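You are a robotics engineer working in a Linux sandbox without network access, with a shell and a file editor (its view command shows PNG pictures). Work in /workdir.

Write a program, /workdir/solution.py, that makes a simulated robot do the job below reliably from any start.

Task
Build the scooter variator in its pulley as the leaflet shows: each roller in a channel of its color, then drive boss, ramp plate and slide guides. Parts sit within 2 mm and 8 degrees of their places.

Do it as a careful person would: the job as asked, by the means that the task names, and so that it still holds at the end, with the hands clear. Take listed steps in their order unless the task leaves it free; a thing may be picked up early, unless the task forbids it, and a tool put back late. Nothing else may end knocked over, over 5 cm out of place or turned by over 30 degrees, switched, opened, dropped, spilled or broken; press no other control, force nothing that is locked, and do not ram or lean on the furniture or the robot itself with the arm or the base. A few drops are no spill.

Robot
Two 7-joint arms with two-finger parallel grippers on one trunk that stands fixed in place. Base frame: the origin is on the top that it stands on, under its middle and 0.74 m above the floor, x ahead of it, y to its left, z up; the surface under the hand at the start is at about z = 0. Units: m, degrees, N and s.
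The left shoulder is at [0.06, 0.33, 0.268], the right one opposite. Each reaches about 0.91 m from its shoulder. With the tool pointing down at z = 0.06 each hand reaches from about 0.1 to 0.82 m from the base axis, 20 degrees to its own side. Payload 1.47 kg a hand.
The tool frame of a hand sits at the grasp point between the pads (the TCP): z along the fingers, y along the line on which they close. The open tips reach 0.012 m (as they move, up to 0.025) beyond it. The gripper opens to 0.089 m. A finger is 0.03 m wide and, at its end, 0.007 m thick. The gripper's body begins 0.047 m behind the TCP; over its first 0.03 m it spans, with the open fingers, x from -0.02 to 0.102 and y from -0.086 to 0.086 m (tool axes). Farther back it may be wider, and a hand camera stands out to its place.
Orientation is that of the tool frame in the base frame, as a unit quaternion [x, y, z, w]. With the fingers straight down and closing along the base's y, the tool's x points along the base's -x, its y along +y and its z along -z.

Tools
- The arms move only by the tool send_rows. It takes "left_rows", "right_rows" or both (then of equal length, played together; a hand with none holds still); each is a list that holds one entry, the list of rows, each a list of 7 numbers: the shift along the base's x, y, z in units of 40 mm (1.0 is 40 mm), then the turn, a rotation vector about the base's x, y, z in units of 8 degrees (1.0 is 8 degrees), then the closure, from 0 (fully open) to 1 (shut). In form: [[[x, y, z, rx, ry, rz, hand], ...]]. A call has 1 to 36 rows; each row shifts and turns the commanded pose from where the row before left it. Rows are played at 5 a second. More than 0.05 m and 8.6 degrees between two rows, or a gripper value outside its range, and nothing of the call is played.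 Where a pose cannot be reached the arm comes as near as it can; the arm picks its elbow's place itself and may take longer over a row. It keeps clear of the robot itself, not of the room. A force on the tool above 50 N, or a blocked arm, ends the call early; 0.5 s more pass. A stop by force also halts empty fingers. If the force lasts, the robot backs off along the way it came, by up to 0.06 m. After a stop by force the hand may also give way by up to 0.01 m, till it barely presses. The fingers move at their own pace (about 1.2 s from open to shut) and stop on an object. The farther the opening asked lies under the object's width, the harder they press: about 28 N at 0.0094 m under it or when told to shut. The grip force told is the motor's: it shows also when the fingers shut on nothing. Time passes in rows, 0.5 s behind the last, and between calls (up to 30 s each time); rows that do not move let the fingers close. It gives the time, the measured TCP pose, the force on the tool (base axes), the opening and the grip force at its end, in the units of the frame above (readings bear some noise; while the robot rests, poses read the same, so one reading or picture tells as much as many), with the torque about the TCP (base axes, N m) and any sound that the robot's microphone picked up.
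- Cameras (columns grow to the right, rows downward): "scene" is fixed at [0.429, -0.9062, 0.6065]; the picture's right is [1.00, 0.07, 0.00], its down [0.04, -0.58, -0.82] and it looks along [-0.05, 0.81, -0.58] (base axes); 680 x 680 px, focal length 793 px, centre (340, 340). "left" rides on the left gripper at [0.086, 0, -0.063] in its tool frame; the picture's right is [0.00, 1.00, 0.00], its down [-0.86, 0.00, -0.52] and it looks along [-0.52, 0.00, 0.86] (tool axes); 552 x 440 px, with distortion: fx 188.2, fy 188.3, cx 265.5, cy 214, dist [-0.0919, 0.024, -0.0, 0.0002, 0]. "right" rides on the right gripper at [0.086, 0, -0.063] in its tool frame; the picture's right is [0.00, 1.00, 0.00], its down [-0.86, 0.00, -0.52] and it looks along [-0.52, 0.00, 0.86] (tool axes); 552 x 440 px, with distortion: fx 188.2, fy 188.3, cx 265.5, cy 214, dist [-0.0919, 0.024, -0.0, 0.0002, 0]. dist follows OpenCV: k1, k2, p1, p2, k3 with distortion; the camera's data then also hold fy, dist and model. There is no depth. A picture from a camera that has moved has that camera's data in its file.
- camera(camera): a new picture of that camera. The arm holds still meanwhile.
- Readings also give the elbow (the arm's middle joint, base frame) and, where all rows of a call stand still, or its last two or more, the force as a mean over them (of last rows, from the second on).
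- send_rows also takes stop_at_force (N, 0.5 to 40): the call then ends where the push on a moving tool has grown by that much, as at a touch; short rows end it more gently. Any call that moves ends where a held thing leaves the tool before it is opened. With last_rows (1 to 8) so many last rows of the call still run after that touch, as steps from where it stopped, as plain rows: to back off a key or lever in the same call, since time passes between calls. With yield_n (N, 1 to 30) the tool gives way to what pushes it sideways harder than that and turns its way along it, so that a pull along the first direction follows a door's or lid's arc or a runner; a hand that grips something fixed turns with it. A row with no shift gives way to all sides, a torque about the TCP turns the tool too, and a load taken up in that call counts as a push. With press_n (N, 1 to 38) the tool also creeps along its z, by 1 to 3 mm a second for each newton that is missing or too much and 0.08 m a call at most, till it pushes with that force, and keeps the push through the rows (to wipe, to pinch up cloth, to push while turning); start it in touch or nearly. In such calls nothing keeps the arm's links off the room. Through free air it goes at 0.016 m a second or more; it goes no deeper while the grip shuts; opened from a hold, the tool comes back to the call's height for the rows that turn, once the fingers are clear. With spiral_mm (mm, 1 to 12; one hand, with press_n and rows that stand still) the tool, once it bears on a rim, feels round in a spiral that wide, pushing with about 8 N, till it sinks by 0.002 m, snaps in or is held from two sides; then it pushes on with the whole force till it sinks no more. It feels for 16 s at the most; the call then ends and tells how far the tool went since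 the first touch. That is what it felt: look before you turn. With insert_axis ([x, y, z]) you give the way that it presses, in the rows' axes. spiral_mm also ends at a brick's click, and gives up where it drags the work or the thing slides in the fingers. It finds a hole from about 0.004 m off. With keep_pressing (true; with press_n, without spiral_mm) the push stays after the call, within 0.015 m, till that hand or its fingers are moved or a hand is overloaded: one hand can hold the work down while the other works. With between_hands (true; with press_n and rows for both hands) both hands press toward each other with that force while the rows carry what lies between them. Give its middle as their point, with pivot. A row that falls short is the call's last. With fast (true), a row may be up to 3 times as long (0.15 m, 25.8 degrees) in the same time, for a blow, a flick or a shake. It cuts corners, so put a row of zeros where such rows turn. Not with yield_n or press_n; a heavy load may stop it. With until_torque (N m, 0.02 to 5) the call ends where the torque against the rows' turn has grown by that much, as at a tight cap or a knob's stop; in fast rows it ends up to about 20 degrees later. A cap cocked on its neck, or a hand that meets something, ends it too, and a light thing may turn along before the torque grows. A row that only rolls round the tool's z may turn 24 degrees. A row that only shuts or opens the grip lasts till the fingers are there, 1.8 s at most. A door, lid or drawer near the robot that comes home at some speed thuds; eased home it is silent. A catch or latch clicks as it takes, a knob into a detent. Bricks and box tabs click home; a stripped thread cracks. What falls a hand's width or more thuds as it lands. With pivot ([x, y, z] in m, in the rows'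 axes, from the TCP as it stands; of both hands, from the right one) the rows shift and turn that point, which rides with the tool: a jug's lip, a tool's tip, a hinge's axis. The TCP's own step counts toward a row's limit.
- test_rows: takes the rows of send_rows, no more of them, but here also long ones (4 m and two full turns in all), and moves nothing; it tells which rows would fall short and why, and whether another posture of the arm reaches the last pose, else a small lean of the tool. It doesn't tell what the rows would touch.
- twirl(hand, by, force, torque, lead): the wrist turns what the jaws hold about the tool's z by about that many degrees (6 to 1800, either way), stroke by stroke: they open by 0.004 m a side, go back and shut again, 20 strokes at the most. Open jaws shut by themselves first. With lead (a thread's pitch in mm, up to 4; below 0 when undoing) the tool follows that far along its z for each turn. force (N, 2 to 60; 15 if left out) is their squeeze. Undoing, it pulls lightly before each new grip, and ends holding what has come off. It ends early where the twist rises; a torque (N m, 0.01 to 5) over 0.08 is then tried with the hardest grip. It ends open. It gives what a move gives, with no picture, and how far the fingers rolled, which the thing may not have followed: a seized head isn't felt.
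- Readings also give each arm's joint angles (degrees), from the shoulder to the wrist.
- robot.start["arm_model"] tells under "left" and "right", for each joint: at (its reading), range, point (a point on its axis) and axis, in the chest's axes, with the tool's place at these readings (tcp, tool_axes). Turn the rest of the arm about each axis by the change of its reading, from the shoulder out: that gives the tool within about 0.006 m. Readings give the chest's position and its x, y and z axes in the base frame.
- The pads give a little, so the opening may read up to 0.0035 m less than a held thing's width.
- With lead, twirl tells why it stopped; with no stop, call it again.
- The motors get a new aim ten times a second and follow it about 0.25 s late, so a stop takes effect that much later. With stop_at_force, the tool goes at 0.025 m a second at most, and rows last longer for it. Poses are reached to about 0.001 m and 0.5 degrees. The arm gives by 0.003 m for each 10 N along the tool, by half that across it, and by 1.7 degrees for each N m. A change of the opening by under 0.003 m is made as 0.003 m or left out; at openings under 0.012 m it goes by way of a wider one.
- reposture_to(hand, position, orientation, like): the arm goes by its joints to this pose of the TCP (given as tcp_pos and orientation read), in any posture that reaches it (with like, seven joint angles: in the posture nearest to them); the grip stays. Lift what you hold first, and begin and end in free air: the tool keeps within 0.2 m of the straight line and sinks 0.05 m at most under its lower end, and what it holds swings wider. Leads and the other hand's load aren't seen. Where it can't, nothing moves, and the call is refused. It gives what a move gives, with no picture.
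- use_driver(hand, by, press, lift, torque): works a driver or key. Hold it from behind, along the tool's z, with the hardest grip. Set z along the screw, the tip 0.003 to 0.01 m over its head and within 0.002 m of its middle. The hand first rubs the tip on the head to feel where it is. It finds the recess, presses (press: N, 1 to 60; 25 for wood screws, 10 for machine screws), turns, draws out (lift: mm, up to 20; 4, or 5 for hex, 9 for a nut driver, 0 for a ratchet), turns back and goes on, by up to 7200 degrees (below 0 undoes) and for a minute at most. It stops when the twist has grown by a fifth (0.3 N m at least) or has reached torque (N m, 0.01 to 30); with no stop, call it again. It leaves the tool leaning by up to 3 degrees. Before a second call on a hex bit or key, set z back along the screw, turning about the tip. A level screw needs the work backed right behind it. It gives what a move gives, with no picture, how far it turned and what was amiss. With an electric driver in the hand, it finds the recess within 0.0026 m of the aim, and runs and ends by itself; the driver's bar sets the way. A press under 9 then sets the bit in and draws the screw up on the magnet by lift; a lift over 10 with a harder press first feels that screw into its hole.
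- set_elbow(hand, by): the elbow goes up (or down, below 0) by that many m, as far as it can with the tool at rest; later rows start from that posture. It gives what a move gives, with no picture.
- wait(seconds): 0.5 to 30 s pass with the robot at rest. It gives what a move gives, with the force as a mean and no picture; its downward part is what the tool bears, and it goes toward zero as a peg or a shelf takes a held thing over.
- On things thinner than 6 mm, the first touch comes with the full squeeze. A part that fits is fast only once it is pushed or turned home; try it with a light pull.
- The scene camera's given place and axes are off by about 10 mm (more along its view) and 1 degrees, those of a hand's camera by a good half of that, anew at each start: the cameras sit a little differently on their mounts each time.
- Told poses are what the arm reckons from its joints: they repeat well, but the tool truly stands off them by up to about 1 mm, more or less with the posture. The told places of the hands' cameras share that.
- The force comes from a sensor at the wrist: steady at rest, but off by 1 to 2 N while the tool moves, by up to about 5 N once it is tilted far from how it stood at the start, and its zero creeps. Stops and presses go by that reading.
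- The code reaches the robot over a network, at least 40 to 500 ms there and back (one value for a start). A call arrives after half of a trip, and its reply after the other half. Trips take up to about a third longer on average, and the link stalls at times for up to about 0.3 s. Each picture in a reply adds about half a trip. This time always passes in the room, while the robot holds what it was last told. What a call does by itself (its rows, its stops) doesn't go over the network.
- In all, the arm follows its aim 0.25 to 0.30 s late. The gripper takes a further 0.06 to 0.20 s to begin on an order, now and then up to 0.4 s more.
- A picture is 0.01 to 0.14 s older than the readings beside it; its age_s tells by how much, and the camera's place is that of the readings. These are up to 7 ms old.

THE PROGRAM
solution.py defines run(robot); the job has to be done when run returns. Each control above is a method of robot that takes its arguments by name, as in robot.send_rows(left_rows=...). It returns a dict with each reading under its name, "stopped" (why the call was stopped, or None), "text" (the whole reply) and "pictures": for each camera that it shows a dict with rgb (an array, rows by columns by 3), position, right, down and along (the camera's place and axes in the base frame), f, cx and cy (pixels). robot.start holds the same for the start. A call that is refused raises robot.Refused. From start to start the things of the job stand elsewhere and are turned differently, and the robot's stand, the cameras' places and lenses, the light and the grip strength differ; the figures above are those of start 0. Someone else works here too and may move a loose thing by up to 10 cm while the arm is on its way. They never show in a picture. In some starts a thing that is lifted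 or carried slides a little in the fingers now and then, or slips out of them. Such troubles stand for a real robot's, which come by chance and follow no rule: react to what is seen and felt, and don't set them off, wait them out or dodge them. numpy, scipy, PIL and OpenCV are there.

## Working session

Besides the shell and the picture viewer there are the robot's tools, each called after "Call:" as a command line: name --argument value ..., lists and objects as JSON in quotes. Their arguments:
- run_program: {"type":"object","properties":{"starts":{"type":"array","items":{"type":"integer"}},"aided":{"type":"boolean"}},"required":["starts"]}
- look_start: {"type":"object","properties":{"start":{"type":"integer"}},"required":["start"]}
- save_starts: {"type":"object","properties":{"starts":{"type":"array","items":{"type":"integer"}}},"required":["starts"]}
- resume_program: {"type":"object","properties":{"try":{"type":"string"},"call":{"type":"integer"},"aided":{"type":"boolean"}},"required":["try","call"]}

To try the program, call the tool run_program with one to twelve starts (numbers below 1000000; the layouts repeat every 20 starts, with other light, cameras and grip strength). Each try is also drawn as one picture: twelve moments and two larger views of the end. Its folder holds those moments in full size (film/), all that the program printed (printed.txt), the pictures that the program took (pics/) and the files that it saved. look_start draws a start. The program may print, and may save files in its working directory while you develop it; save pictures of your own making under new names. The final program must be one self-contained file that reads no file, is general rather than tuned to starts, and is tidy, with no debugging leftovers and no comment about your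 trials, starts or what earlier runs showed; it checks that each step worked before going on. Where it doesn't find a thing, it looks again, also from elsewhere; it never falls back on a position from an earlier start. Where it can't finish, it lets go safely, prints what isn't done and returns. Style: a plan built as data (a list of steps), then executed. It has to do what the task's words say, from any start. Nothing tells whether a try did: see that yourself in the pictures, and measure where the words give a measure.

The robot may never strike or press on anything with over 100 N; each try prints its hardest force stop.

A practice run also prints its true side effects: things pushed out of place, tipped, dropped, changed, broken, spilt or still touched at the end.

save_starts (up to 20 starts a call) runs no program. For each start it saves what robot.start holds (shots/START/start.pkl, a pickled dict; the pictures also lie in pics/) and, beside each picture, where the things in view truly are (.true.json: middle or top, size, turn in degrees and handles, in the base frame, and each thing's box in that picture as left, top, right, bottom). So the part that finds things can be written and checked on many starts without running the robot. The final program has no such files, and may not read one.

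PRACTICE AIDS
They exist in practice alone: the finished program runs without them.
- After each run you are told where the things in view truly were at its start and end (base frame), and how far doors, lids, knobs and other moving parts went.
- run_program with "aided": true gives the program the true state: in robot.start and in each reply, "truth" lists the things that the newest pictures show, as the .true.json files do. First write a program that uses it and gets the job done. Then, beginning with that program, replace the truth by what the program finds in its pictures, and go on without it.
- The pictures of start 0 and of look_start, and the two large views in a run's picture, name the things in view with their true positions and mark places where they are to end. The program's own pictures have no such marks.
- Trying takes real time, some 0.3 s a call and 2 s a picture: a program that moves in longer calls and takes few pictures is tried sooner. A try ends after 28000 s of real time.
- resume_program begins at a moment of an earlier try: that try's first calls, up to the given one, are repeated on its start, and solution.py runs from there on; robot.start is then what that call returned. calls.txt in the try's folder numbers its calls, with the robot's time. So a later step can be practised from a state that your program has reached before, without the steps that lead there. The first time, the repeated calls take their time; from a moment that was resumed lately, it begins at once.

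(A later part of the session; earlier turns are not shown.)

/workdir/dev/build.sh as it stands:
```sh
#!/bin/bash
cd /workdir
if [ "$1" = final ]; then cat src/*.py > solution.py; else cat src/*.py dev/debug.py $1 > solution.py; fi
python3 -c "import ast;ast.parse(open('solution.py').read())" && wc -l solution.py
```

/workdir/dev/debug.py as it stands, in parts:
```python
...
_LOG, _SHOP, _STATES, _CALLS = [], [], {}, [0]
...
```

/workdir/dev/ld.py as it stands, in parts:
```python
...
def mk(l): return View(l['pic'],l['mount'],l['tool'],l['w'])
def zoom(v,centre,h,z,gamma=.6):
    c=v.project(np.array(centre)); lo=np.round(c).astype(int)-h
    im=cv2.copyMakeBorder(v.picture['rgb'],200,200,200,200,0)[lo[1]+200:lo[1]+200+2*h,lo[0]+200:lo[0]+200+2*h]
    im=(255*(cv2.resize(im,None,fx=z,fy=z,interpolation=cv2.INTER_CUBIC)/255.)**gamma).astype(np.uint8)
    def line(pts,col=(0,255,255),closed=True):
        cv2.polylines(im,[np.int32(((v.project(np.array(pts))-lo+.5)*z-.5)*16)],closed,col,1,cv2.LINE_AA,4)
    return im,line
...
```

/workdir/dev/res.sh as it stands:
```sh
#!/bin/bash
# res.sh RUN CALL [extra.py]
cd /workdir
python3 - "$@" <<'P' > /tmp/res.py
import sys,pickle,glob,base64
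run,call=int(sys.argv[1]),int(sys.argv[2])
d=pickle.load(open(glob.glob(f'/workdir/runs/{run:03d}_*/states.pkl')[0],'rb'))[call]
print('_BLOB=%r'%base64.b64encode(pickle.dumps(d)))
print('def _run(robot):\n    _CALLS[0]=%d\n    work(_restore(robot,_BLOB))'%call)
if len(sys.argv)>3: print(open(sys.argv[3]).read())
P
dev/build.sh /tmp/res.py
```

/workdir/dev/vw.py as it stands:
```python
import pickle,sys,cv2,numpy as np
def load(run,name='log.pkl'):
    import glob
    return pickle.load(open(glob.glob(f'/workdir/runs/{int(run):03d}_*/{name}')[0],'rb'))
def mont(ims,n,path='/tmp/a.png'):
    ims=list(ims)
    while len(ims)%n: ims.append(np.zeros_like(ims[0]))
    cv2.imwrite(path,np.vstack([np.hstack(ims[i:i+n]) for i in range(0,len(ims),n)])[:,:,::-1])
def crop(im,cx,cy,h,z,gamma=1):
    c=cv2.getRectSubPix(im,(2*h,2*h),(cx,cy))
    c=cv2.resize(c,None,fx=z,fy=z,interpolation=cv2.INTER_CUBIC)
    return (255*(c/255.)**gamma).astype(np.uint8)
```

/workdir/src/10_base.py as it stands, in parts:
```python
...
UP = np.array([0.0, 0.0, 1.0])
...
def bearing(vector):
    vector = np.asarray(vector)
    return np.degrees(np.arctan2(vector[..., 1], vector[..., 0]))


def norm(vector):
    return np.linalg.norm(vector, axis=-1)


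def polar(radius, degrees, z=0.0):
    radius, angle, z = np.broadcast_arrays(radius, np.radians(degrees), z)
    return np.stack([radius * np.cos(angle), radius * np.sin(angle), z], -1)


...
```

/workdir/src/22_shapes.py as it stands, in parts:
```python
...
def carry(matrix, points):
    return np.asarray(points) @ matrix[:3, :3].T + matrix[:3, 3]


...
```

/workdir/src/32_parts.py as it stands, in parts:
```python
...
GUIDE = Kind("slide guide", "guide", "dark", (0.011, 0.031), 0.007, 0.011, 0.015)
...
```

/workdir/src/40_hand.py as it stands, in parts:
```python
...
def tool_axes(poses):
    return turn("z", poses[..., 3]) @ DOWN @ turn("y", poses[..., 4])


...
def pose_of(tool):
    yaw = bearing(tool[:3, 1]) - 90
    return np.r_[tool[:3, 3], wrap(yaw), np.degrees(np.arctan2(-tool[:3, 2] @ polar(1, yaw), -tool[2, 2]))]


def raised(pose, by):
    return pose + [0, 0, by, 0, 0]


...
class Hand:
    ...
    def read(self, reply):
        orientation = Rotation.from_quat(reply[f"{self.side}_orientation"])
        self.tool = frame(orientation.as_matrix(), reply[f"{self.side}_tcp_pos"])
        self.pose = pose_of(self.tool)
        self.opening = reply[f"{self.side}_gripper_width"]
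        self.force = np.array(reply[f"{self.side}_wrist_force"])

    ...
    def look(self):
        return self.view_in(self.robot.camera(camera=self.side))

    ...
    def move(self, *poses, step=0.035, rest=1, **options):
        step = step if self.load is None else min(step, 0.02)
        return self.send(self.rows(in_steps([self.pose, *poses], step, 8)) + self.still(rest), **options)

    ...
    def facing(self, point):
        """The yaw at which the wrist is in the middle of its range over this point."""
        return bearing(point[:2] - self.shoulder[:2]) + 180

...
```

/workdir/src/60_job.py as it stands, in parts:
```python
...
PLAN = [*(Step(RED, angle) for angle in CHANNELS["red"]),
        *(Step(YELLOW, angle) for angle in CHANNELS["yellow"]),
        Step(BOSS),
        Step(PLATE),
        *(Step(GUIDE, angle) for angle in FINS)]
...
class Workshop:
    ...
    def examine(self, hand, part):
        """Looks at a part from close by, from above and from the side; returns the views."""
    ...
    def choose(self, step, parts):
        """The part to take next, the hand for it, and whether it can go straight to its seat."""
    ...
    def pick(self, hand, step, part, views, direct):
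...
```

View /tmp/a.png

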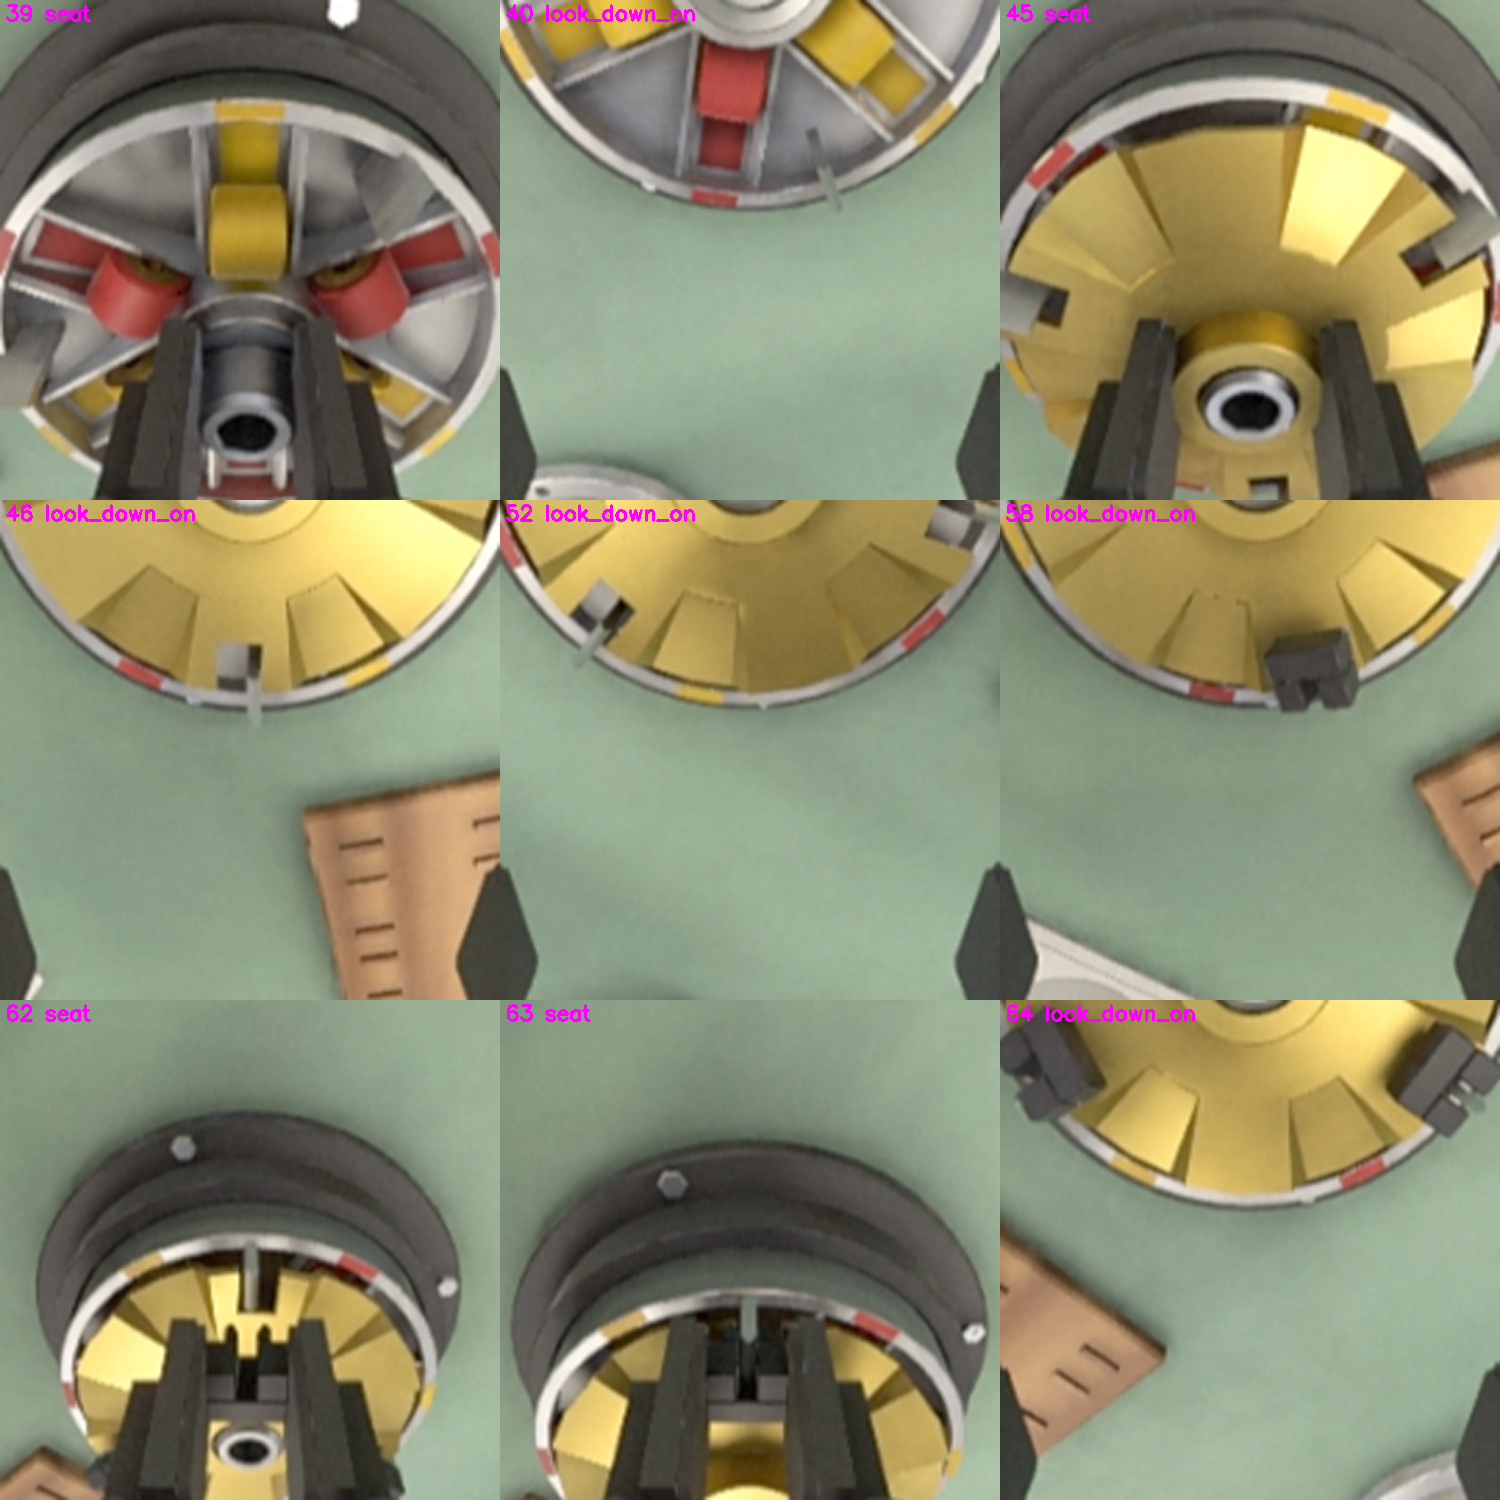

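View /workdir/runs/015_start10/film.png

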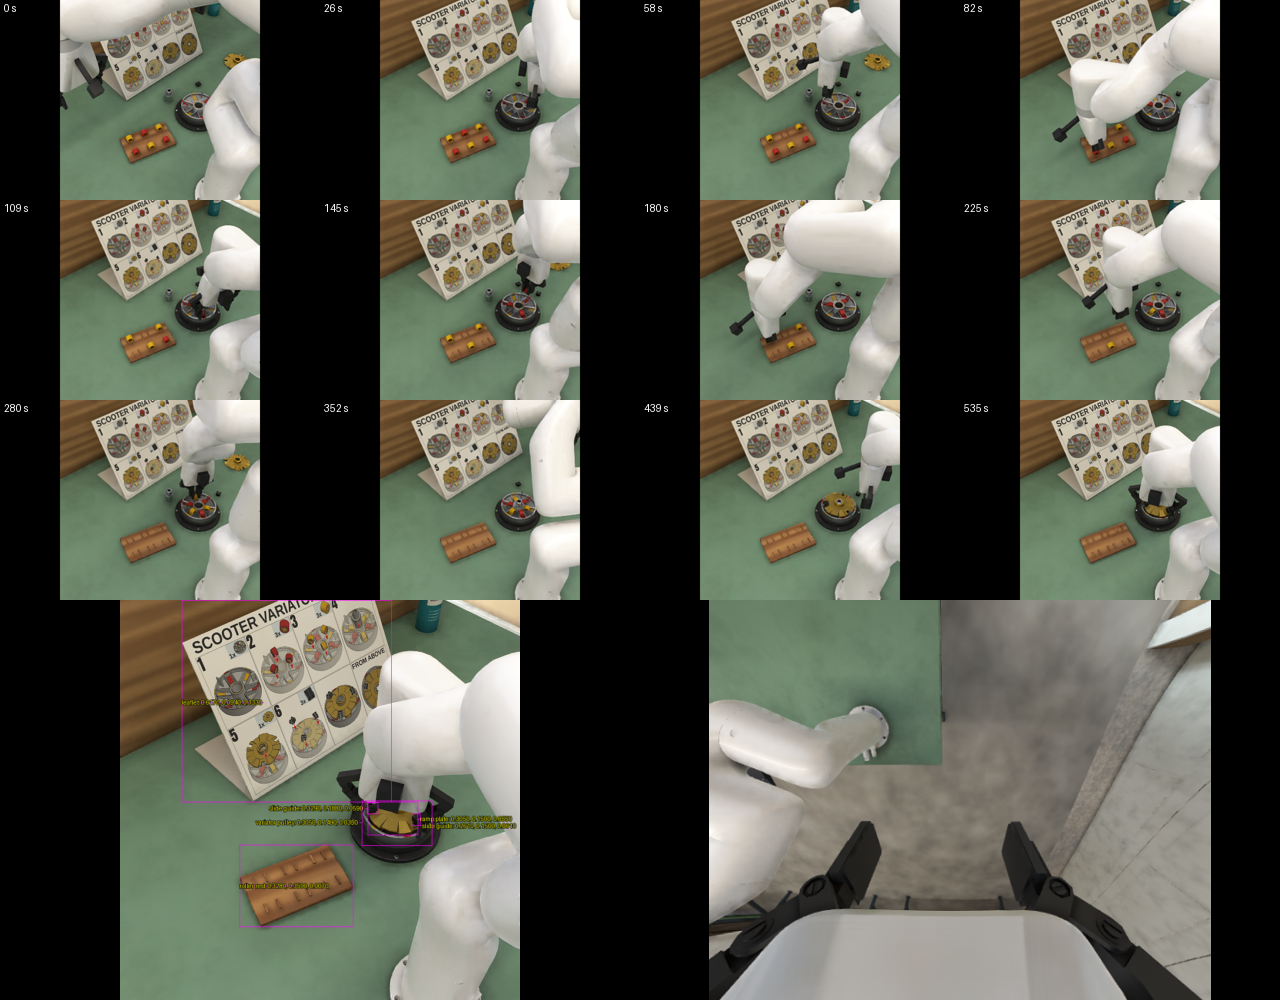

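```bash
cd /workdir; ls runs/015_start10 runs/015_start10/film; python3 - <<'P'
exec(open('/workdir/dev/ld.py').read())
L=load(15)
for i in (45,46,51,52,57,58,62,63,64):
    print(i,L[i]['tag'],L[i]['pulley'].round(4))
    for t in L[i]['truth']:
        if t['name'] in('slide guide','ramp plate','variator pulley') : print('   ',{k:v for k,v in t.items() if k not in('box','boxes','pictures')})
P
```

```text
runs/015_start10:
calls.txt
film
film.png
log.pkl
pics
printed.txt
solution.py
states.pkl

runs/015_start10/film:
00_0s.png
01_26s.png
02_58s.png
03_82s.png
04_109s.png
05_145s.png
06_180s.png
07_225s.png
08_280s.png
09_352s.png
10_439s.png
11_535s.png
45 seat [ 0.3061  0.1494 31.1061 -0.0003]
    {'name': 'ramp plate', 'centre': [0.306, 0.149, 0.055], 'size': [0.106, 0.106, 0.019], 'yaw': 27.0, 'tilt': 0, 'foot_top_z': [0.045, 0.064]}
    {'name': 'slide guide', 'centre': [0.398, 0.046, 0.008], 'size': [0.015, 0.017, 0.015], 'yaw': -16.0, 'tilt': 0, 'foot_top_z': [0.0, 0.015]}
    {'name': 'slide guide', 'centre': [0.162, -0.129, 0.008], 'size': [0.015, 0.017, 0.015], 'yaw': -151.0, 'tilt': 0, 'foot_top_z': [0.0, 0.015]}
    {'name': 'slide guide', 'centre': [0.313, 0.028, 0.008], 'size': [0.015, 0.017, 0.015], 'yaw': -66.0, 'tilt': 0, 'foot_top_z': [0.0, 0.015]}
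    {'name': 'variator pulley', 'centre': [0.305, 0.149, 0.035], 'size': [0.12, 0.12, 0.05], 'yaw': -89.0, 'tilt': 0, 'foot_top_z': [0.01, 0.06]}
46 look_down_on [ 0.3061  0.1494 31.1061 -0.0003]
    {'name': 'ramp plate', 'centre': [0.306, 0.149, 0.055], 'size': [0.106, 0.106, 0.019], 'yaw': 27.0, 'tilt': 0, 'foot_top_z': [0.045, 0.064]}
    {'name': 'slide guide', 'centre': [0.398, 0.046, 0.008], 'size': [0.015, 0.017, 0.015], 'yaw': -16.0, 'tilt': 0, 'foot_top_z': [0.0, 0.015]}
    {'name': 'slide guide', 'centre': [0.162, -0.129, 0.008], 'size': [0.015, 0.017, 0.015], 'yaw': -151.0, 'tilt': 0, 'foot_top_z': [0.0, 0.015]}
    {'name': 'slide guide', 'centre': [0.313, 0.028, 0.008], 'size': [0.015, 0.017, 0.015], 'yaw': -66.0, 'tilt': 0, 'foot_top_z': [0.0, 0.015]}
    {'name': 'variator pulley', 'centre': [0.305, 0.149, 0.035], 'size': [0.12, 0.12, 0.05], 'yaw': -89.0, 'tilt': 0, 'foot_top_z': [0.01, 0.06]}
51 seat [ 0.3061  0.1486 30.7443 -0.0001]
    {'name': 'ramp plate', 'centre': [0.306, 0.15, 0.057], 'size': [0.106, 0.106, 0.019], 'yaw': 24.0, 'tilt': 9, 'foot_top_z': [0.036, 0.078]}
    {'name': 'slide guide', 'centre': [0.329, 0.188, 0.057], 'size': [0.015, 0.017, 0.015], 'yaw': 61.0, 'tilt': 0, 'foot_top_z': [0.049, 0.064]}
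    {'name': 'slide guide', 'centre': [0.162, -0.129, 0.008], 'size': [0.015, 0.017, 0.015], 'yaw': -151.0, 'tilt': 0, 'foot_top_z': [0.0, 0.015]}
    {'name': 'slide guide', 'centre': [0.313, 0.028, 0.008], 'size': [0.015, 0.017, 0.015], 'yaw': -66.0, 'tilt': 0, 'foot_top_z': [0.0, 0.015]}
    {'name': 'variator pulley', 'centre': [0.305, 0.15, 0.035], 'size': [0.12, 0.12, 0.05], 'yaw': -92.0, 'tilt': 1, 'foot_top_z': [0.009, 0.062]}
52 look_down_on [ 0.3061  0.1486 30.7443 -0.0001]
    {'name': 'ramp plate', 'centre': [0.305, 0.149, 0.055], 'size': [0.106, 0.106, 0.019], 'yaw': 25.0, 'tilt': 0, 'foot_top_z': [0.045, 0.064]}
    {'name': 'slide guide', 'centre': [0.33, 0.187, 0.06], 'size': [0.015, 0.017, 0.015], 'yaw': 59.0, 'tilt': 19, 'foot_top_z': [0.05, 0.07]}
    {'name': 'slide guide', 'centre': [0.162, -0.129, 0.008], 'size': [0.015, 0.017, 0.015], 'yaw': -151.0, 'tilt': 0, 'foot_top_z': [0.0, 0.015]}
    {'name': 'slide guide', 'centre': [0.313, 0.028, 0.008], 'size': [0.015, 0.017, 0.015], 'yaw': -66.0, 'tilt': 0, 'foot_top_z': [0.0, 0.015]}
    {'name': 'variator pulley', 'centre': [0.305, 0.15, 0.035], 'size': [0.12, 0.12, 0.05], 'yaw': -92.0, 'tilt': 0, 'foot_top_z': [0.01, 0.06]}
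57 seat [ 0.3064  0.1491 28.2248 -0.0003]
    {'name': 'ramp plate', 'centre': [0.305, 0.15, 0.057], 'size': [0.106, 0.106, 0.019], 'yaw': 27.0, 'tilt': 8, 'foot_top_z': [0.037, 0.076]}
    {'name': 'slide guide', 'centre': [0.329, 0.188, 0.064], 'size': [0.015, 0.017, 0.015], 'yaw': 60.0, 'tilt': 19, 'foot_top_z': [0.054, 0.075]}
    {'name': 'slide guide', 'centre': [0.162, -0.129, 0.008], 'size': [0.015, 0.017, 0.015], 'yaw': -151.0, 'tilt': 0, 'foot_top_z': [0.0, 0.015]}
    {'name': 'slide guide', 'centre': [0.262, 0.15, 0.057], 'size': [0.015, 0.017, 0.015], 'yaw': 178.0, 'tilt': 0, 'foot_top_z': [0.049, 0.065]}
    {'name': 'variator pulley', 'centre': [0.305, 0.15, 0.035], 'size': [0.12, 0.12, 0.05], 'yaw': -91.0, 'tilt': 0, 'foot_top_z': [0.01, 0.06]}
58 look_down_on [ 0.3064  0.1491 28.2248 -0.0003]
    {'name': 'ramp plate', 'centre': [0.306, 0.15, 0.055], 'size': [0.106, 0.106, 0.019], 'yaw': 26.0, 'tilt': 0, 'foot_top_z': [0.045, 0.064]}
    {'name': 'slide guide', 'centre': [0.33, 0.188, 0.06], 'size': [0.015, 0.017, 0.015], 'yaw': 59.0, 'tilt': 23, 'foot_top_z': [0.049, 0.07]}
    {'name': 'slide guide', 'centre': [0.162, -0.129, 0.008], 'size': [0.015, 0.017, 0.015], 'yaw': -151.0, 'tilt': 0, 'foot_top_z': [0.0, 0.015]}
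    {'name': 'slide guide', 'centre': [0.261, 0.15, 0.061], 'size': [0.015, 0.017, 0.015], 'yaw': 178.0, 'tilt': 0, 'foot_top_z': [0.053, 0.068]}
    {'name': 'variator pulley', 'centre': [0.305, 0.15, 0.035], 'size': [0.12, 0.12, 0.05], 'yaw': -91.0, 'tilt': 0, 'foot_top_z': [0.01, 0.06]}
62 seat [ 0.3059  0.1488 29.1462 -0.0004]
    {'name': 'ramp plate', 'centre': [0.306, 0.15, 0.055], 'size': [0.106, 0.106, 0.019], 'yaw': 26.0, 'tilt': 0, 'foot_top_z': [0.045, 0.064]}
    {'name': 'slide guide', 'centre': [0.33, 0.188, 0.06], 'size': [0.015, 0.017, 0.015], 'yaw': 59.0, 'tilt': 23, 'foot_top_z': [0.049, 0.07]}
    {'name': 'slide guide', 'centre': [0.329, 0.109, 0.081], 'size': [0.015, 0.017, 0.015], 'yaw': -61.0, 'tilt': 1, 'foot_top_z': [0.074, 0.089]}
    {'name': 'slide guide', 'centre': [0.261, 0.15, 0.061], 'size': [0.015, 0.017, 0.015], 'yaw': 178.0, 'tilt': 0, 'foot_top_z': [0.053, 0.068]}
    {'name': 'variator pulley', 'centre': [0.305, 0.15, 0.035], 'size': [0.12, 0.12, 0.05], 'yaw': -91.0, 'tilt': 0, 'foot_top_z': [0.01, 0.06]}
63 seat [ 0.3061  0.1496 29.0864 -0.0001]
    {'name': 'ramp plate', 'centre': [0.306, 0.149, 0.057], 'size': [0.106, 0.106, 0.019], 'yaw': 27.0, 'tilt': 9, 'foot_top_z': [0.039, 0.075]}
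    {'name': 'slide guide', 'centre': [0.331, 0.186, 0.064], 'size': [0.015, 0.017, 0.015], 'yaw': 60.0, 'tilt': 31, 'foot_top_z': [0.053, 0.075]}
    {'name': 'slide guide', 'centre': [0.329, 0.109, 0.056], 'size': [0.015, 0.017, 0.015], 'yaw': -61.0, 'tilt': 0, 'foot_top_z': [0.049, 0.064]}
    {'name': 'slide guide', 'centre': [0.262, 0.148, 0.066], 'size': [0.015, 0.017, 0.015], 'yaw': 178.0, 'tilt': 9, 'foot_top_z': [0.057, 0.075]}
    {'name': 'variator pulley', 'centre': [0.305, 0.149, 0.035], 'size': [0.12, 0.12, 0.05], 'yaw': -91.0, 'tilt': 1, 'foot_top_z': [0.009, 0.062]}
64 look_down_on [ 0.3061  0.1496 29.0864 -0.0001]
    {'name': 'ramp plate', 'centre': [0.305, 0.15, 0.055], 'size': [0.106, 0.106, 0.019], 'yaw': 27.0, 'tilt': 0, 'foot_top_z': [0.045, 0.064]}
    {'name': 'slide guide', 'centre': [0.329, 0.188, 0.059], 'size': [0.015, 0.017, 0.015], 'yaw': 59.0, 'tilt': 19, 'foot_top_z': [0.049, 0.069]}
    {'name': 'slide guide', 'centre': [0.327, 0.109, 0.059], 'size': [0.015, 0.017, 0.015], 'yaw': -60.0, 'tilt': 18, 'foot_top_z': [0.049, 0.069]}
    {'name': 'slide guide', 'centre': [0.261, 0.15, 0.061], 'size': [0.015, 0.017, 0.015], 'yaw': 178.0, 'tilt': 0, 'foot_top_z': [0.053, 0.068]}
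    {'name': 'variator pulley', 'centre': [0.305, 0.149, 0.035], 'size': [0.12, 0.12, 0.05], 'yaw': -91.0, 'tilt': 0, 'foot_top_z': [0.01, 0.06]}
```

```bash
cd /workdir; python3 - <<'P'
exec(open('/workdir/dev/ld.py').read())
for run in (15,11):
  L=load(run)
  for i,l in enumerate(L):
    for t in l['truth'] or []:
        if t['name'] in('ramp plate',) and (t['centre'][2]>0.02 or l['tag']=='pick'): print(run,i,l['tag'],round(l['w'],4),pose_of(l['tool']).round(4),t['centre'],t['yaw'],t['tilt'],[ (u['yaw']) for u in l['truth'] if u['name']=='variator pulley'])
L=load(11)
for t in L[-1]['truth']: print(t)
P
```

```text
15 7 pick 0.0292 [   0.3545    0.3514    0.079  -105.9392   -0.1606] [0.385, -0.177, 0.01] 11.0 0 [-90.0]
15 12 pick 0.0286 [   0.3171    0.4175    0.077  -105.596     0.0912] [0.385, -0.177, 0.01] 11.0 0 [-89.0]
15 17 pick 0.0292 [ 0.2878  0.3172  0.0768 74.5646  0.0694] [0.385, -0.177, 0.01] 11.0 0 [-88.0]
15 22 pick 0.0292 [   0.3698    0.4016    0.0724 -106.581     0.0918] [0.385, -0.177, 0.01] 11.0 0 [-85.0]
15 27 pick 0.0289 [   0.3407    0.3016    0.0748 -106.581    -0.0234] [0.385, -0.177, 0.01] 11.0 0 [-87.0]
15 32 pick 0.0286 [   0.3032    0.3673    0.0767 -104.5414   -0.1607] [0.385, -0.177, 0.01] 11.0 0 [-87.0]
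15 37 pick 0.034 [  0.4224   0.1812   0.1136 149.8714   0.1404] [0.385, -0.177, 0.01] 11.0 0 [-89.0]
15 43 pick 0.0456 [ 0.3859 -0.1782  0.0547 29.6567 -0.1987] [0.385, -0.177, 0.01] 11.0 0 [-89.0]
15 44 seat 0.0296 [ 0.3078  0.1491  0.1074 49.5422 -0.056 ] [0.307, 0.149, 0.083] 28.0 0 [-89.0]
15 45 seat 0.0296 [ 0.3067  0.1487  0.0781 49.6948 -0.0887] [0.306, 0.149, 0.055] 27.0 0 [-89.0]
15 46 look_down_on 0.0887 [ 0.3458  0.218   0.11   59.9026  0.1717] [0.306, 0.149, 0.055] 27.0 0 [-89.0]
15 47 look_down_on 0.0887 [ 0.4408  0.114   0.0997 59.9019  0.1414] [0.306, 0.149, 0.055] 27.0 0 [-89.0]
15 48 examine 0.0887 [ 0.3861  0.0325  0.1003 40.1328 -0.147 ] [0.306, 0.149, 0.055] 27.0 0 [-89.0]
15 49 pick 0.0313 [  0.3987   0.0463   0.0473 164.8256   0.1439] [0.306, 0.149, 0.055] 27.0 0 [-89.0]
15 50 seat 0.0173 [   0.3286    0.1884    0.1036 -119.4873    0.1979] [0.306, 0.149, 0.055] 27.0 0 [-89.0]
15 51 seat 0.0173 [   0.3297    0.1881    0.0788 -118.9178    0.2557] [0.306, 0.15, 0.057] 24.0 9 [-92.0]
15 52 look_down_on 0.0887 [   0.2447    0.0978    0.1103 -140.1222   -0.1764] [0.305, 0.149, 0.055] 25.0 0 [-92.0]
15 53 look_down_on 0.0887 [   0.2393   -0.0023    0.1    -159.9642   -0.1128] [0.305, 0.149, 0.055] 25.0 0 [-92.0]
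15 54 examine 0.0887 [   0.3312    0.0394    0.0998 -140.1216   -0.1172] [0.305, 0.149, 0.055] 25.0 0 [-92.0]
15 55 pick 0.0309 [  0.3142   0.0271   0.0483 113.9237   0.1297] [0.305, 0.149, 0.055] 25.0 0 [-92.0]
15 56 seat 0.0167 [ 0.2603  0.1514  0.1039 -1.9479 -0.0058] [0.305, 0.149, 0.055] 25.0 0 [-92.0]
15 57 seat 0.0167 [ 0.2611  0.1497  0.0801 -1.9472 -0.5708] [0.305, 0.15, 0.057] 27.0 8 [-91.0]
15 58 look_down_on 0.0884 [ 0.3683  0.2001  0.1099 40.1327  0.3623] [0.306, 0.15, 0.055] 26.0 0 [-91.0]
15 59 look_down_on 0.0884 [ 0.2441 -0.1337  0.0998  0.2299 -0.3442] [0.306, 0.15, 0.055] 26.0 0 [-91.0]
15 60 examine 0.0884 [ 0.1631 -0.1296  0.0997 -0.2291  0.1144] [0.306, 0.15, 0.055] 26.0 0 [-91.0]
15 61 pick 0.0309 [ 0.162  -0.1296  0.0484 29.436  -0.449 ] [0.306, 0.15, 0.055] 26.0 0 [-91.0]
15 62 seat 0.0167 [  0.3282   0.1102   0.1041 119.3304   0.    ] [0.306, 0.15, 0.055] 26.0 0 [-91.0]
15 63 seat 0.0167 [  0.3285   0.1094   0.0789 118.6619  -0.2155] [0.306, 0.149, 0.057] 27.0 9 [-91.0]
15 64 look_down_on 0.0887 [  0.266    0.219    0.1096 119.8994   0.0991] [0.305, 0.15, 0.055] 27.0 0 [-91.0]
11 6 pick 0.0292 [   0.355     0.3517    0.0758 -105.2053   -0.0267] [0.385, -0.177, 0.01] 11.0 0 [-90.0]
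11 10 pick 0.0286 [   0.3176    0.4172    0.076  -106.5124   -0.0233] [0.385, -0.177, 0.01] 11.0 0 [-88.0]
11 14 pick 0.0292 [ 0.2883  0.3176  0.0755 73.7397  0.0917] [0.385, -0.177, 0.01] 11.0 0 [-87.0]
11 18 pick 0.0292 [ 0.3691  0.4019  0.0749 73.4198 -0.1821] [0.385, -0.177, 0.01] 11.0 0 [-83.0]
11 22 pick 0.0289 [ 0.3411  0.3019  0.0753 73.4193  0.2288] [0.385, -0.177, 0.01] 11.0 0 [-87.0]
11 26 pick 0.0286 [   0.3028    0.3672    0.0749 -107.8186    0.2276] [0.385, -0.177, 0.01] 11.0 0 [-87.0]
11 30 pick 0.034 [ 0.4216  0.1807  0.0911 59.7457  0.0571] [0.385, -0.177, 0.01] 11.0 0 [-87.0]
11 35 pick 0.0456 [  0.386   -0.1783   0.0651 161.358    0.0759] [0.385, -0.177, 0.01] 11.0 0 [-87.0]
11 36 bring 0.0309 [   0.3052    0.1503    0.1057 -176.7923    0.0032] [0.304, 0.15, 0.08] 33.0 0 [-87.0]
11 37 seat 0.0309 [   0.306     0.15      0.0805 -176.7933    0.3339] [0.305, 0.15, 0.055] 32.0 0 [-87.0]
11 38 seat 0.0887 [   0.306     0.1496    0.0929 -176.7923    0.0032] [0.305, 0.149, 0.055] 32.0 0 [-87.0]
11 39 examine 0.0887 [   0.3459    0.1594    0.1005 -160.4157    0.    ] [0.305, 0.149, 0.055] 32.0 0 [-87.0]
11 40 run 0.0887 [   0.3459    0.1595    0.1004 -160.4157    0.0195] [0.305, 0.149, 0.055] 32.0 0 [-87.0]
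11 41 examine 0.0887 [   0.3249    0.0442    0.1    -179.7708    0.2292] [0.305, 0.149, 0.055] 32.0 0 [-87.0]
11 42 pick 0.0313 [  0.4006   0.0451   0.0625 172.4328  -0.0076] [0.305, 0.149, 0.055] 32.0 0 [-87.0]
11 43 bring 0.0167 [ 0.3264  0.1898  0.1014 63.0879  0.2776] [0.305, 0.149, 0.055] 32.0 0 [-87.0]
11 44 seat 0.0167 [ 0.3261  0.1902  0.0916 63.0884 -0.4352] [0.305, 0.149, 0.055] 32.0 0 [-87.0]
11 45 seat 0.0887 [ 0.3268  0.1897  0.0945 63.0871 -0.1954] [0.305, 0.149, 0.055] 32.0 0 [-87.0]
11 46 examine 0.0887 [ 0.3166  0.3521  0.0996 99.9776  0.3088] [0.305, 0.149, 0.055] 32.0 0 [-87.0]
11 47 run 0.0887 [ 0.3166  0.3519  0.0996 99.9781  0.0141] [0.305, 0.149, 0.055] 32.0 0 [-87.0]
11 48 examine 0.0887 [ 0.3529  0.3917  0.0999 99.9781  0.    ] [0.305, 0.149, 0.055] 32.0 0 [-87.0]
11 49 run 0.0887 [ 0.3527  0.3917  0.0999 99.9781  0.    ] [0.305, 0.149, 0.055] 32.0 0 [-87.0]
11 50 examine 0.0887 [ 0.3712  0.0753  0.0999 39.9852  0.2838] [0.305, 0.149, 0.055] 32.0 0 [-87.0]
11 51 pick 0.0313 [  0.3144   0.0273   0.0614 113.9857   0.1248] [0.305, 0.149, 0.055] 32.0 0 [-87.0]
11 52 bring 0.0167 [   0.2608    0.147     0.1023 -177.0213    0.3435] [0.305, 0.149, 0.055] 32.0 0 [-87.0]
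11 53 seat 0.0167 [   0.2602    0.1474    0.0922 -177.0213    0.3435] [0.305, 0.149, 0.055] 32.0 0 [-87.0]
11 54 seat 0.0884 [   0.2604    0.1472    0.0937 -177.0213    0.3435] [0.305, 0.149, 0.055] 32.0 0 [-87.0]
11 55 examine 0.0884 [   0.3668    0.1455    0.1003 -160.0772   -0.2059] [0.305, 0.149, 0.055] 32.0 0 [-87.0]
11 56 run 0.0884 [   0.3667    0.1455    0.1002 -160.19     -0.0735] [0.305, 0.149, 0.055] 32.0 0 [-87.0]
11 57 examine 0.0884 [   0.3096    0.2666    0.0996 -139.5043   -0.3341] [0.305, 0.149, 0.055] 32.0 0 [-87.0]
11 58 pick 0.0309 [ 0.3751  0.3406  0.0623 30.6008 -0.2512] [0.305, 0.149, 0.055] 32.0 0 [-87.0]
11 59 run 0.0884 [ 0.3746  0.341   0.094  21.7885 -0.2467] [0.305, 0.149, 0.055] 32.0 0 [-87.0]
11 60 examine 0.0884 [ 0.388   0.4116  0.1002 80.3449 -0.0739] [0.305, 0.149, 0.055] 32.0 0 [-87.0]
11 61 run 0.0884 [ 0.388   0.4115  0.1002 80.3449 -0.0739] [0.305, 0.149, 0.055] 32.0 0 [-87.0]
11 62 examine 0.0884 [ 0.2397 -0.133   0.1001 -0.2292 -0.0002] [0.305, 0.149, 0.055] 32.0 0 [-87.0]
11 63 pick 0.0303 [ 0.1632 -0.129   0.0614 29.5449  0.3032] [0.305, 0.149, 0.055] 32.0 0 [-87.0]
11 64 bring 0.0167 [  0.3296   0.1129   0.1032 122.8708  -0.1465] [0.305, 0.149, 0.055] 32.0 0 [-87.0]
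11 65 seat 0.0167 [  0.3304   0.1121   0.0844 122.8708  -0.1465] [0.305, 0.15, 0.055] 32.0 2 [-87.0]
11 66 seat 0.0887 [  0.3301   0.1123   0.0941 122.8701  -0.1644] [0.304, 0.15, 0.055] 32.0 0 [-87.0]
{'name': 'red roller', 'centre': [0.279, 0.163, 0.036], 'size': [0.02, 0.02, 0.015], 'yaw': 153.0, 'tilt': 90, 'foot_top_z': [0.022, 0.05]}
{'name': 'yellow roller', 'centre': [0.331, 0.137, 0.036], 'size': [0.02, 0.02, 0.015], 'yaw': 153.0, 'tilt': 90, 'foot_top_z': [0.023, 0.05]}
{'name': 'red roller', 'centre': [0.307, 0.121, 0.036], 'size': [0.02, 0.02, 0.015], 'yaw': -87.0, 'tilt': 90, 'foot_top_z': [0.022, 0.05]}
{'name': 'yellow roller', 'centre': [0.303, 0.179, 0.036], 'size': [0.02, 0.02, 0.015], 'yaw': -87.0, 'tilt': 90, 'foot_top_z': [0.022, 0.05]}
{'name': 'red roller', 'centre': [0.329, 0.166, 0.036], 'size': [0.02, 0.02, 0.015], 'yaw': -147.0, 'tilt': 90, 'foot_top_z': [0.022, 0.05]}
{'name': 'yellow roller', 'centre': [0.28, 0.135, 0.036], 'size': [0.02, 0.02, 0.015], 'yaw': -147.0, 'tilt': 90, 'foot_top_z': [0.022, 0.05]}
{'name': 'drive boss', 'centre': [0.305, 0.15, 0.041], 'size': [0.032, 0.032, 0.05], 'yaw': 148.0, 'tilt': 0, 'foot_top_z': [0.016, 0.066]}
{'name': 'ramp plate', 'centre': [0.304, 0.15, 0.055], 'size': [0.106, 0.106, 0.019], 'yaw': 32.0, 'tilt': 0, 'foot_top_z': [0.045, 0.064]}
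{'name': 'slide guide', 'centre': [0.326, 0.185, 0.061], 'size': [0.015, 0.017, 0.015], 'yaw': -89.0, 'tilt': 89, 'foot_top_z': [0.053, 0.068]}
{'name': 'slide guide', 'centre': [0.329, 0.111, 0.059], 'size': [0.015, 0.017, 0.015], 'yaw': -57.0, 'tilt': 18, 'foot_top_z': [0.049, 0.069]}
{'name': 'slide guide', 'centre': [0.271, 0.148, 0.061], 'size': [0.015, 0.017, 0.015], 'yaw': 3.0, 'tilt': 90, 'foot_top_z': [0.053, 0.068]}
{'name': 'variator pulley', 'centre': [0.305, 0.15, 0.035], 'size': [0.12, 0.12, 0.05], 'yaw': -87.0, 'tilt': 0, 'foot_top_z': [0.01, 0.06]}
{'name': 'roller rest', 'centre': [0.328, 0.359, 0.007], 'size': [0.16, 0.096, 0.014], 'yaw': -106.0, 'tilt': 0, 'foot_top_z': [0.0, 0.014]}
{'name': 'leaflet', 'centre': [0.617, 0.094, 0.133], 'size': [0.42, 0.193, 0.265], 'yaw': -89.0, 'tilt': 0, 'foot_top_z': [0.0, 0.265]}
```

```bash
cd /workdir; python3 - <<'P'
exec(open('/workdir/dev/ld.py').read())
L=load(15)
ims=[]
for i,c in ((46,None),(52,0),(58,0),(58,1),(64,0),(64,1),(64,2),(50,None),(56,None),(49,None),(55,None),(61,None)):
    v=mk(L[i]); p=L[i]['pulley']
    if L[i]['tag']=='pick':
        g=min([t['centre'] for t in L[i]['truth'] if t['name']=='slide guide'],key=lambda c:norm(np.array(c)-v.tool[:3,3]))
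    elif L[i]['tag']=='seat':
        g=carry(v.tool,[0,0,0.028])
    else:
        g=polar(.046,p[2]+30+120*(c or 0),.057)+[p[0],p[1],0]
    im,line=zoom(v,g,30,6,0.6); cv2.putText(im,f"{i} {c}",(5,20),0,0.7,(255,0,255),2); ims.append(im)
mont(ims,4)
P
```

```text
(no output)
```

View /tmp/a.png

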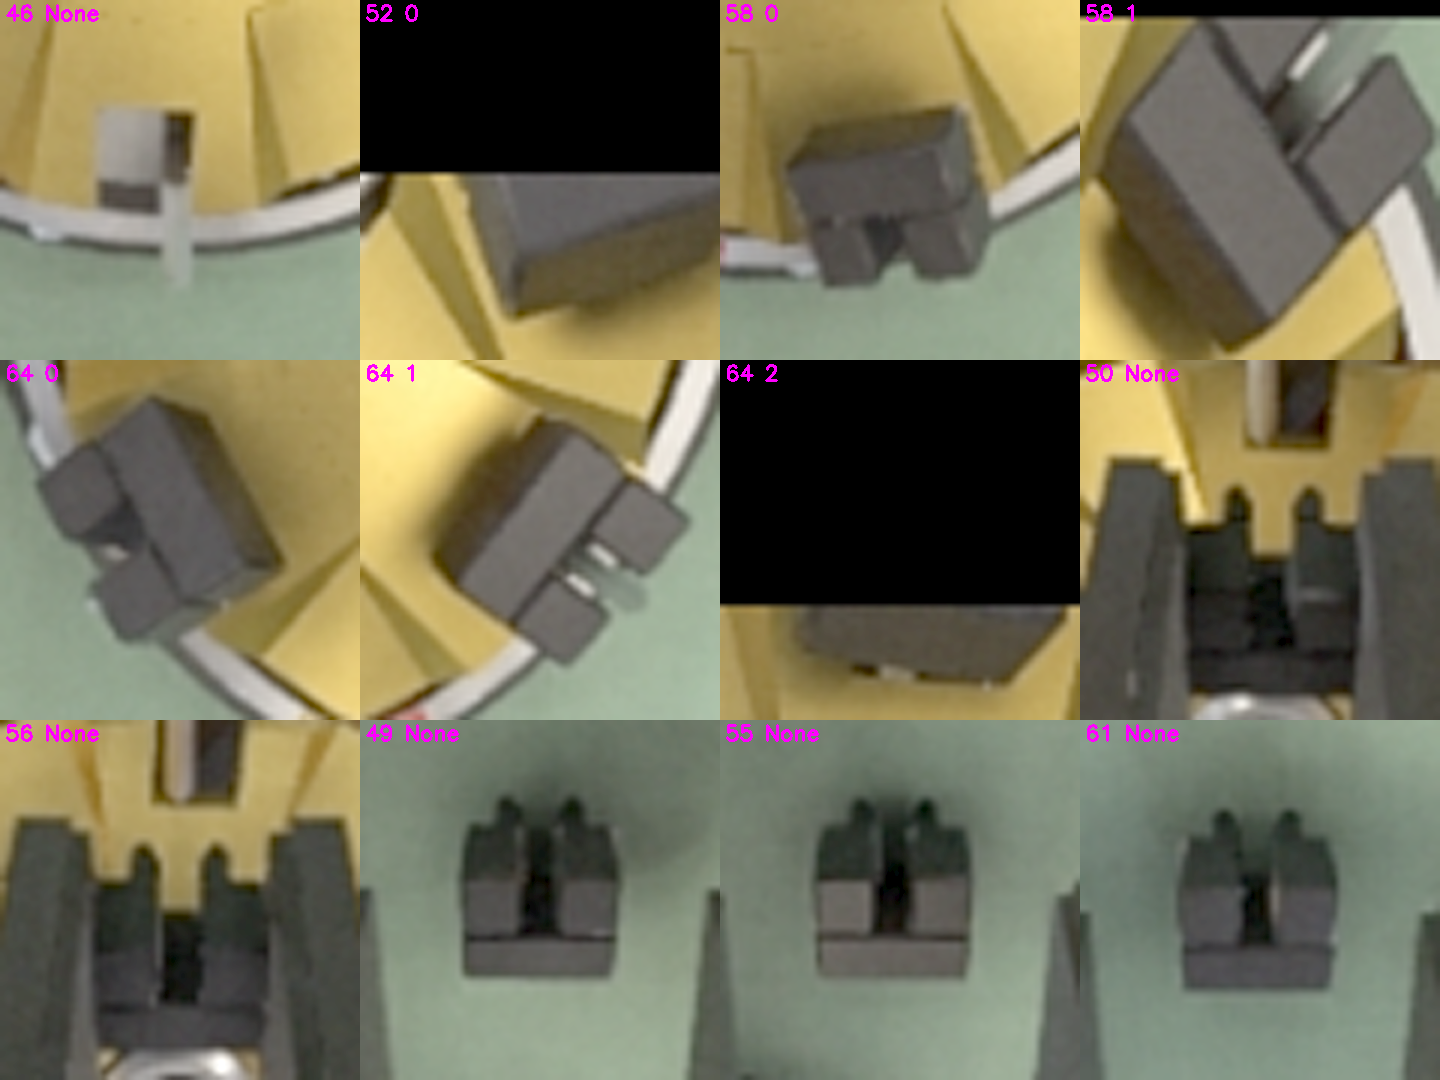

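```bash
cd /workdir; python3 -c "
import pickle;d=pickle.load(open('runs/015_start10/states.pkl','rb'));print({k:len(v['done']) for k,v in d.items()})"
cat > /tmp/x.py <<'P'
def work(shop):
    left,right=shop.hands
    step=PLAN[8]
    part,hand,direct=shop.choose(step,[p for p in shop.parts if p.kind is GUIDE])
    views=shop.examine(hand,part); shop.pick(hand,step,part,views,True)
    G=np.array([0.33,0.03,0.27]); d=polar(1,bearing(G-right.shoulder)); h=bearing(d)
    f=left.facing(G)
    left.move(raised(left.pose,0.18)); left.move(np.r_[G+[0,0,0.028],h-270,0])
    print(left.pose,left.load.where)
    def rp(dist,dz=0): return np.r_[G-dist*d+0.063*d-0.086*UP+dz*UP,h+180,90]
    p=rp(0.2); q=Rotation.from_matrix(tool_axes(p)).as_quat()
    r=shop.robot.reposture_to(hand='right',position=p[:3].tolist(),orientation=q.tolist()); right.read(r); print(right.pose)
    right.move(rp(0.05),step=0.015,rest=3); print(right.pose,rp(0.05))
    for k,a in enumerate((0,-30,-60,-90,-135,-180)):
        left.move(np.r_[G+[0,0,0.028],h-270-a,0],rest=3); print(left.pose)
        right.look(); _LOG[-1]['ltool']=left.tool; _LOG[-1]['lload']=left.load.where
    left.move(np.r_[G+[0,0,0.028+0.03],h-270+180,0],rest=3)
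    right.look(); _LOG[-1]['ltool']=left.tool; _LOG[-1]['lload']=left.load.where
    left.move(np.r_[G+[0,0,0.028+0.03],h-270+90,0],rest=3)
    right.look(); _LOG[-1]['ltool']=left.tool; _LOG[-1]['lload']=left.load.where
P
```

```text
{18: 0, 48: 1, 78: 2, 108: 3, 138: 4, 169: 5, 199: 6, 232: 7, 265: 8, 298: 9, 331: 10}
```

```bash
cd /workdir; sed -i 's/(0,-30,-60,-90,-135,-180)/(0,-30,-60,-90,-135)/; s/h-270+180,0\]/h-270+0,0]/' /tmp/x.py; dev/res.sh 15 265 /tmp/x.py; sed -n 262,268p runs/015_start10/calls.txt | cut -c1-150
```

```text
1467 solution.py
262 387.8 s test_rows
263 389.9 s send_rows
264 390.0 s camera
265 391.0 s send_rows
266 392.1 s test_rows
267 394.8 s send_rows
268 394.9 s camera
```

Call:
resume_program --try "015_start10" --call 265 --aided true

```text
start 10: the program ran to its end; ended at 421 s after 19 calls; force stops 0; side effects: va guide0 is still touched; picture: runs/016_start10/film.png
truly, at the start (base frame, m): red roller middle [0.316, 0.417, 0.02], turned -106.0 degrees; yellow roller middle [0.302, 0.367, 0.02], turned -106.0 degrees; red roller middle [0.287, 0.317, 0.02], turned -106.0 degrees; yellow roller middle [0.368, 0.402, 0.02], turned -106.0 degrees; red roller middle [0.354, 0.352, 0.02], turned -106.0 degrees; yellow roller middle [0.339, 0.302, 0.02], turned -106.0 degrees; drive boss middle [0.421, 0.181, 0.025], turned 178.0 degrees; ramp plate middle [0.385, -0.177, 0.01], turned 11.0 degrees; slide guide middle [0.398, 0.046, 0.008], turned -16.0 degrees; slide guide middle [0.162, -0.129, 0.008], turned -151.0 degrees; slide guide middle [0.313, 0.028, 0.008], turned -66.0 degrees; roller rest middle [0.328, 0.359, 0.007], turned -106.0 degrees; variator pulley middle [0.305, 0.15, 0.035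], turned -90.0 degrees; leaflet middle [0.617, 0.094, 0.133], turned -89.0 degrees
truly, at the end (base frame, m): red roller middle [0.306, 0.12, 0.036], turned -89.0 degrees; red roller middle [0.33, 0.164, 0.036], turned -151.0 degrees; drive boss middle [0.306, 0.149, 0.041], turned 178.0 degrees; ramp plate middle [0.306, 0.149, 0.055], turned 27.0 degrees; slide guide middle [0.329, 0.031, 0.275], turned -37.0 degrees; slide guide middle [0.162, -0.129, 0.008], turned -151.0 degrees; slide guide middle [0.313, 0.028, 0.008], turned -66.0 degrees; variator pulley middle [0.305, 0.149, 0.035], turned -89.0 degrees; leaflet middle [0.617, 0.094, 0.133], turned -89.0 degrees; roller rest middle [0.328, 0.359, 0.007], turned -106.0 degrees
  choices [(np.float64(4.3), [0.4, 0.04], 'left', True), (np.float64(4.2), [0.31, 0.03], 'left', True), (np.float64(3.6), [0.4, 0.04], 'right', True)]
    [pic 0 look_down_on]
    [pic 1 examine]
    hypotheses [(0, 0.091), (0, 0.093), (0, 0.187), (1, 0.147), (1, 0.192), (5, 0.257), (5, 0.266), (1, 0.145)]
    tilted 1.1 0.092
  examined [400.9  45.6   6.1] 0.5 [399.5  45.7  -1. ] -15.0 up [0. 0. 1.] 0.091
    [pic 2 pick]
  again [-0.1  0.2 -1.2] -15.1 0.132 grasp [165.   0.] 0.017 0.031 0.67
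  gripped 0.0167 [ 0.1 -0.3  0.6] [ 0.4 -0.6  0.4]
[  0.3305       0.0305       0.2976     143.05763335  -0.03628607] [[ 1.        -0.         0.        -0.0003908]
 [-0.        -1.         0.         0.       ]
 [ 0.         0.        -1.         0.0325369]
 [ 0.         0.         0.         1.       ]]
Traceback (most recent call last):
  File "solution.py", line 1438, in run
    _run(_Robot(robot))
    ~~~~^^^^^^^^^^^^^^^
  File "solution.py", line 1446, in _run
    work(_restore(robot,_BLOB))
    ~~~~^^^^^^^^^^^^^^^^^^^^^^^
  File "solution.py", line 1458, in work
    r=shop.robot.reposture_to(hand='right',position=p[:3].tolist(),orientation=q.tolist()); right.read(r); print(right.pose)
  File "solution.py", line 1394, in g
    _CALLS[0] += 1; d = f(**k)
                        ~^^^^^
Refused: it found no way there; nothing moved
```

```bash
cd /workdir; sed -i 's/G=np.array(\[0.33,0.03,0.27\])/G=np.array([0.40,0.2,0.33])/; s/p=rp(0.2)/p=rp(0.16)/' /tmp/x.py; dev/res.sh 15 265 /tmp/x.py
```

```text
1467 solution.py
```

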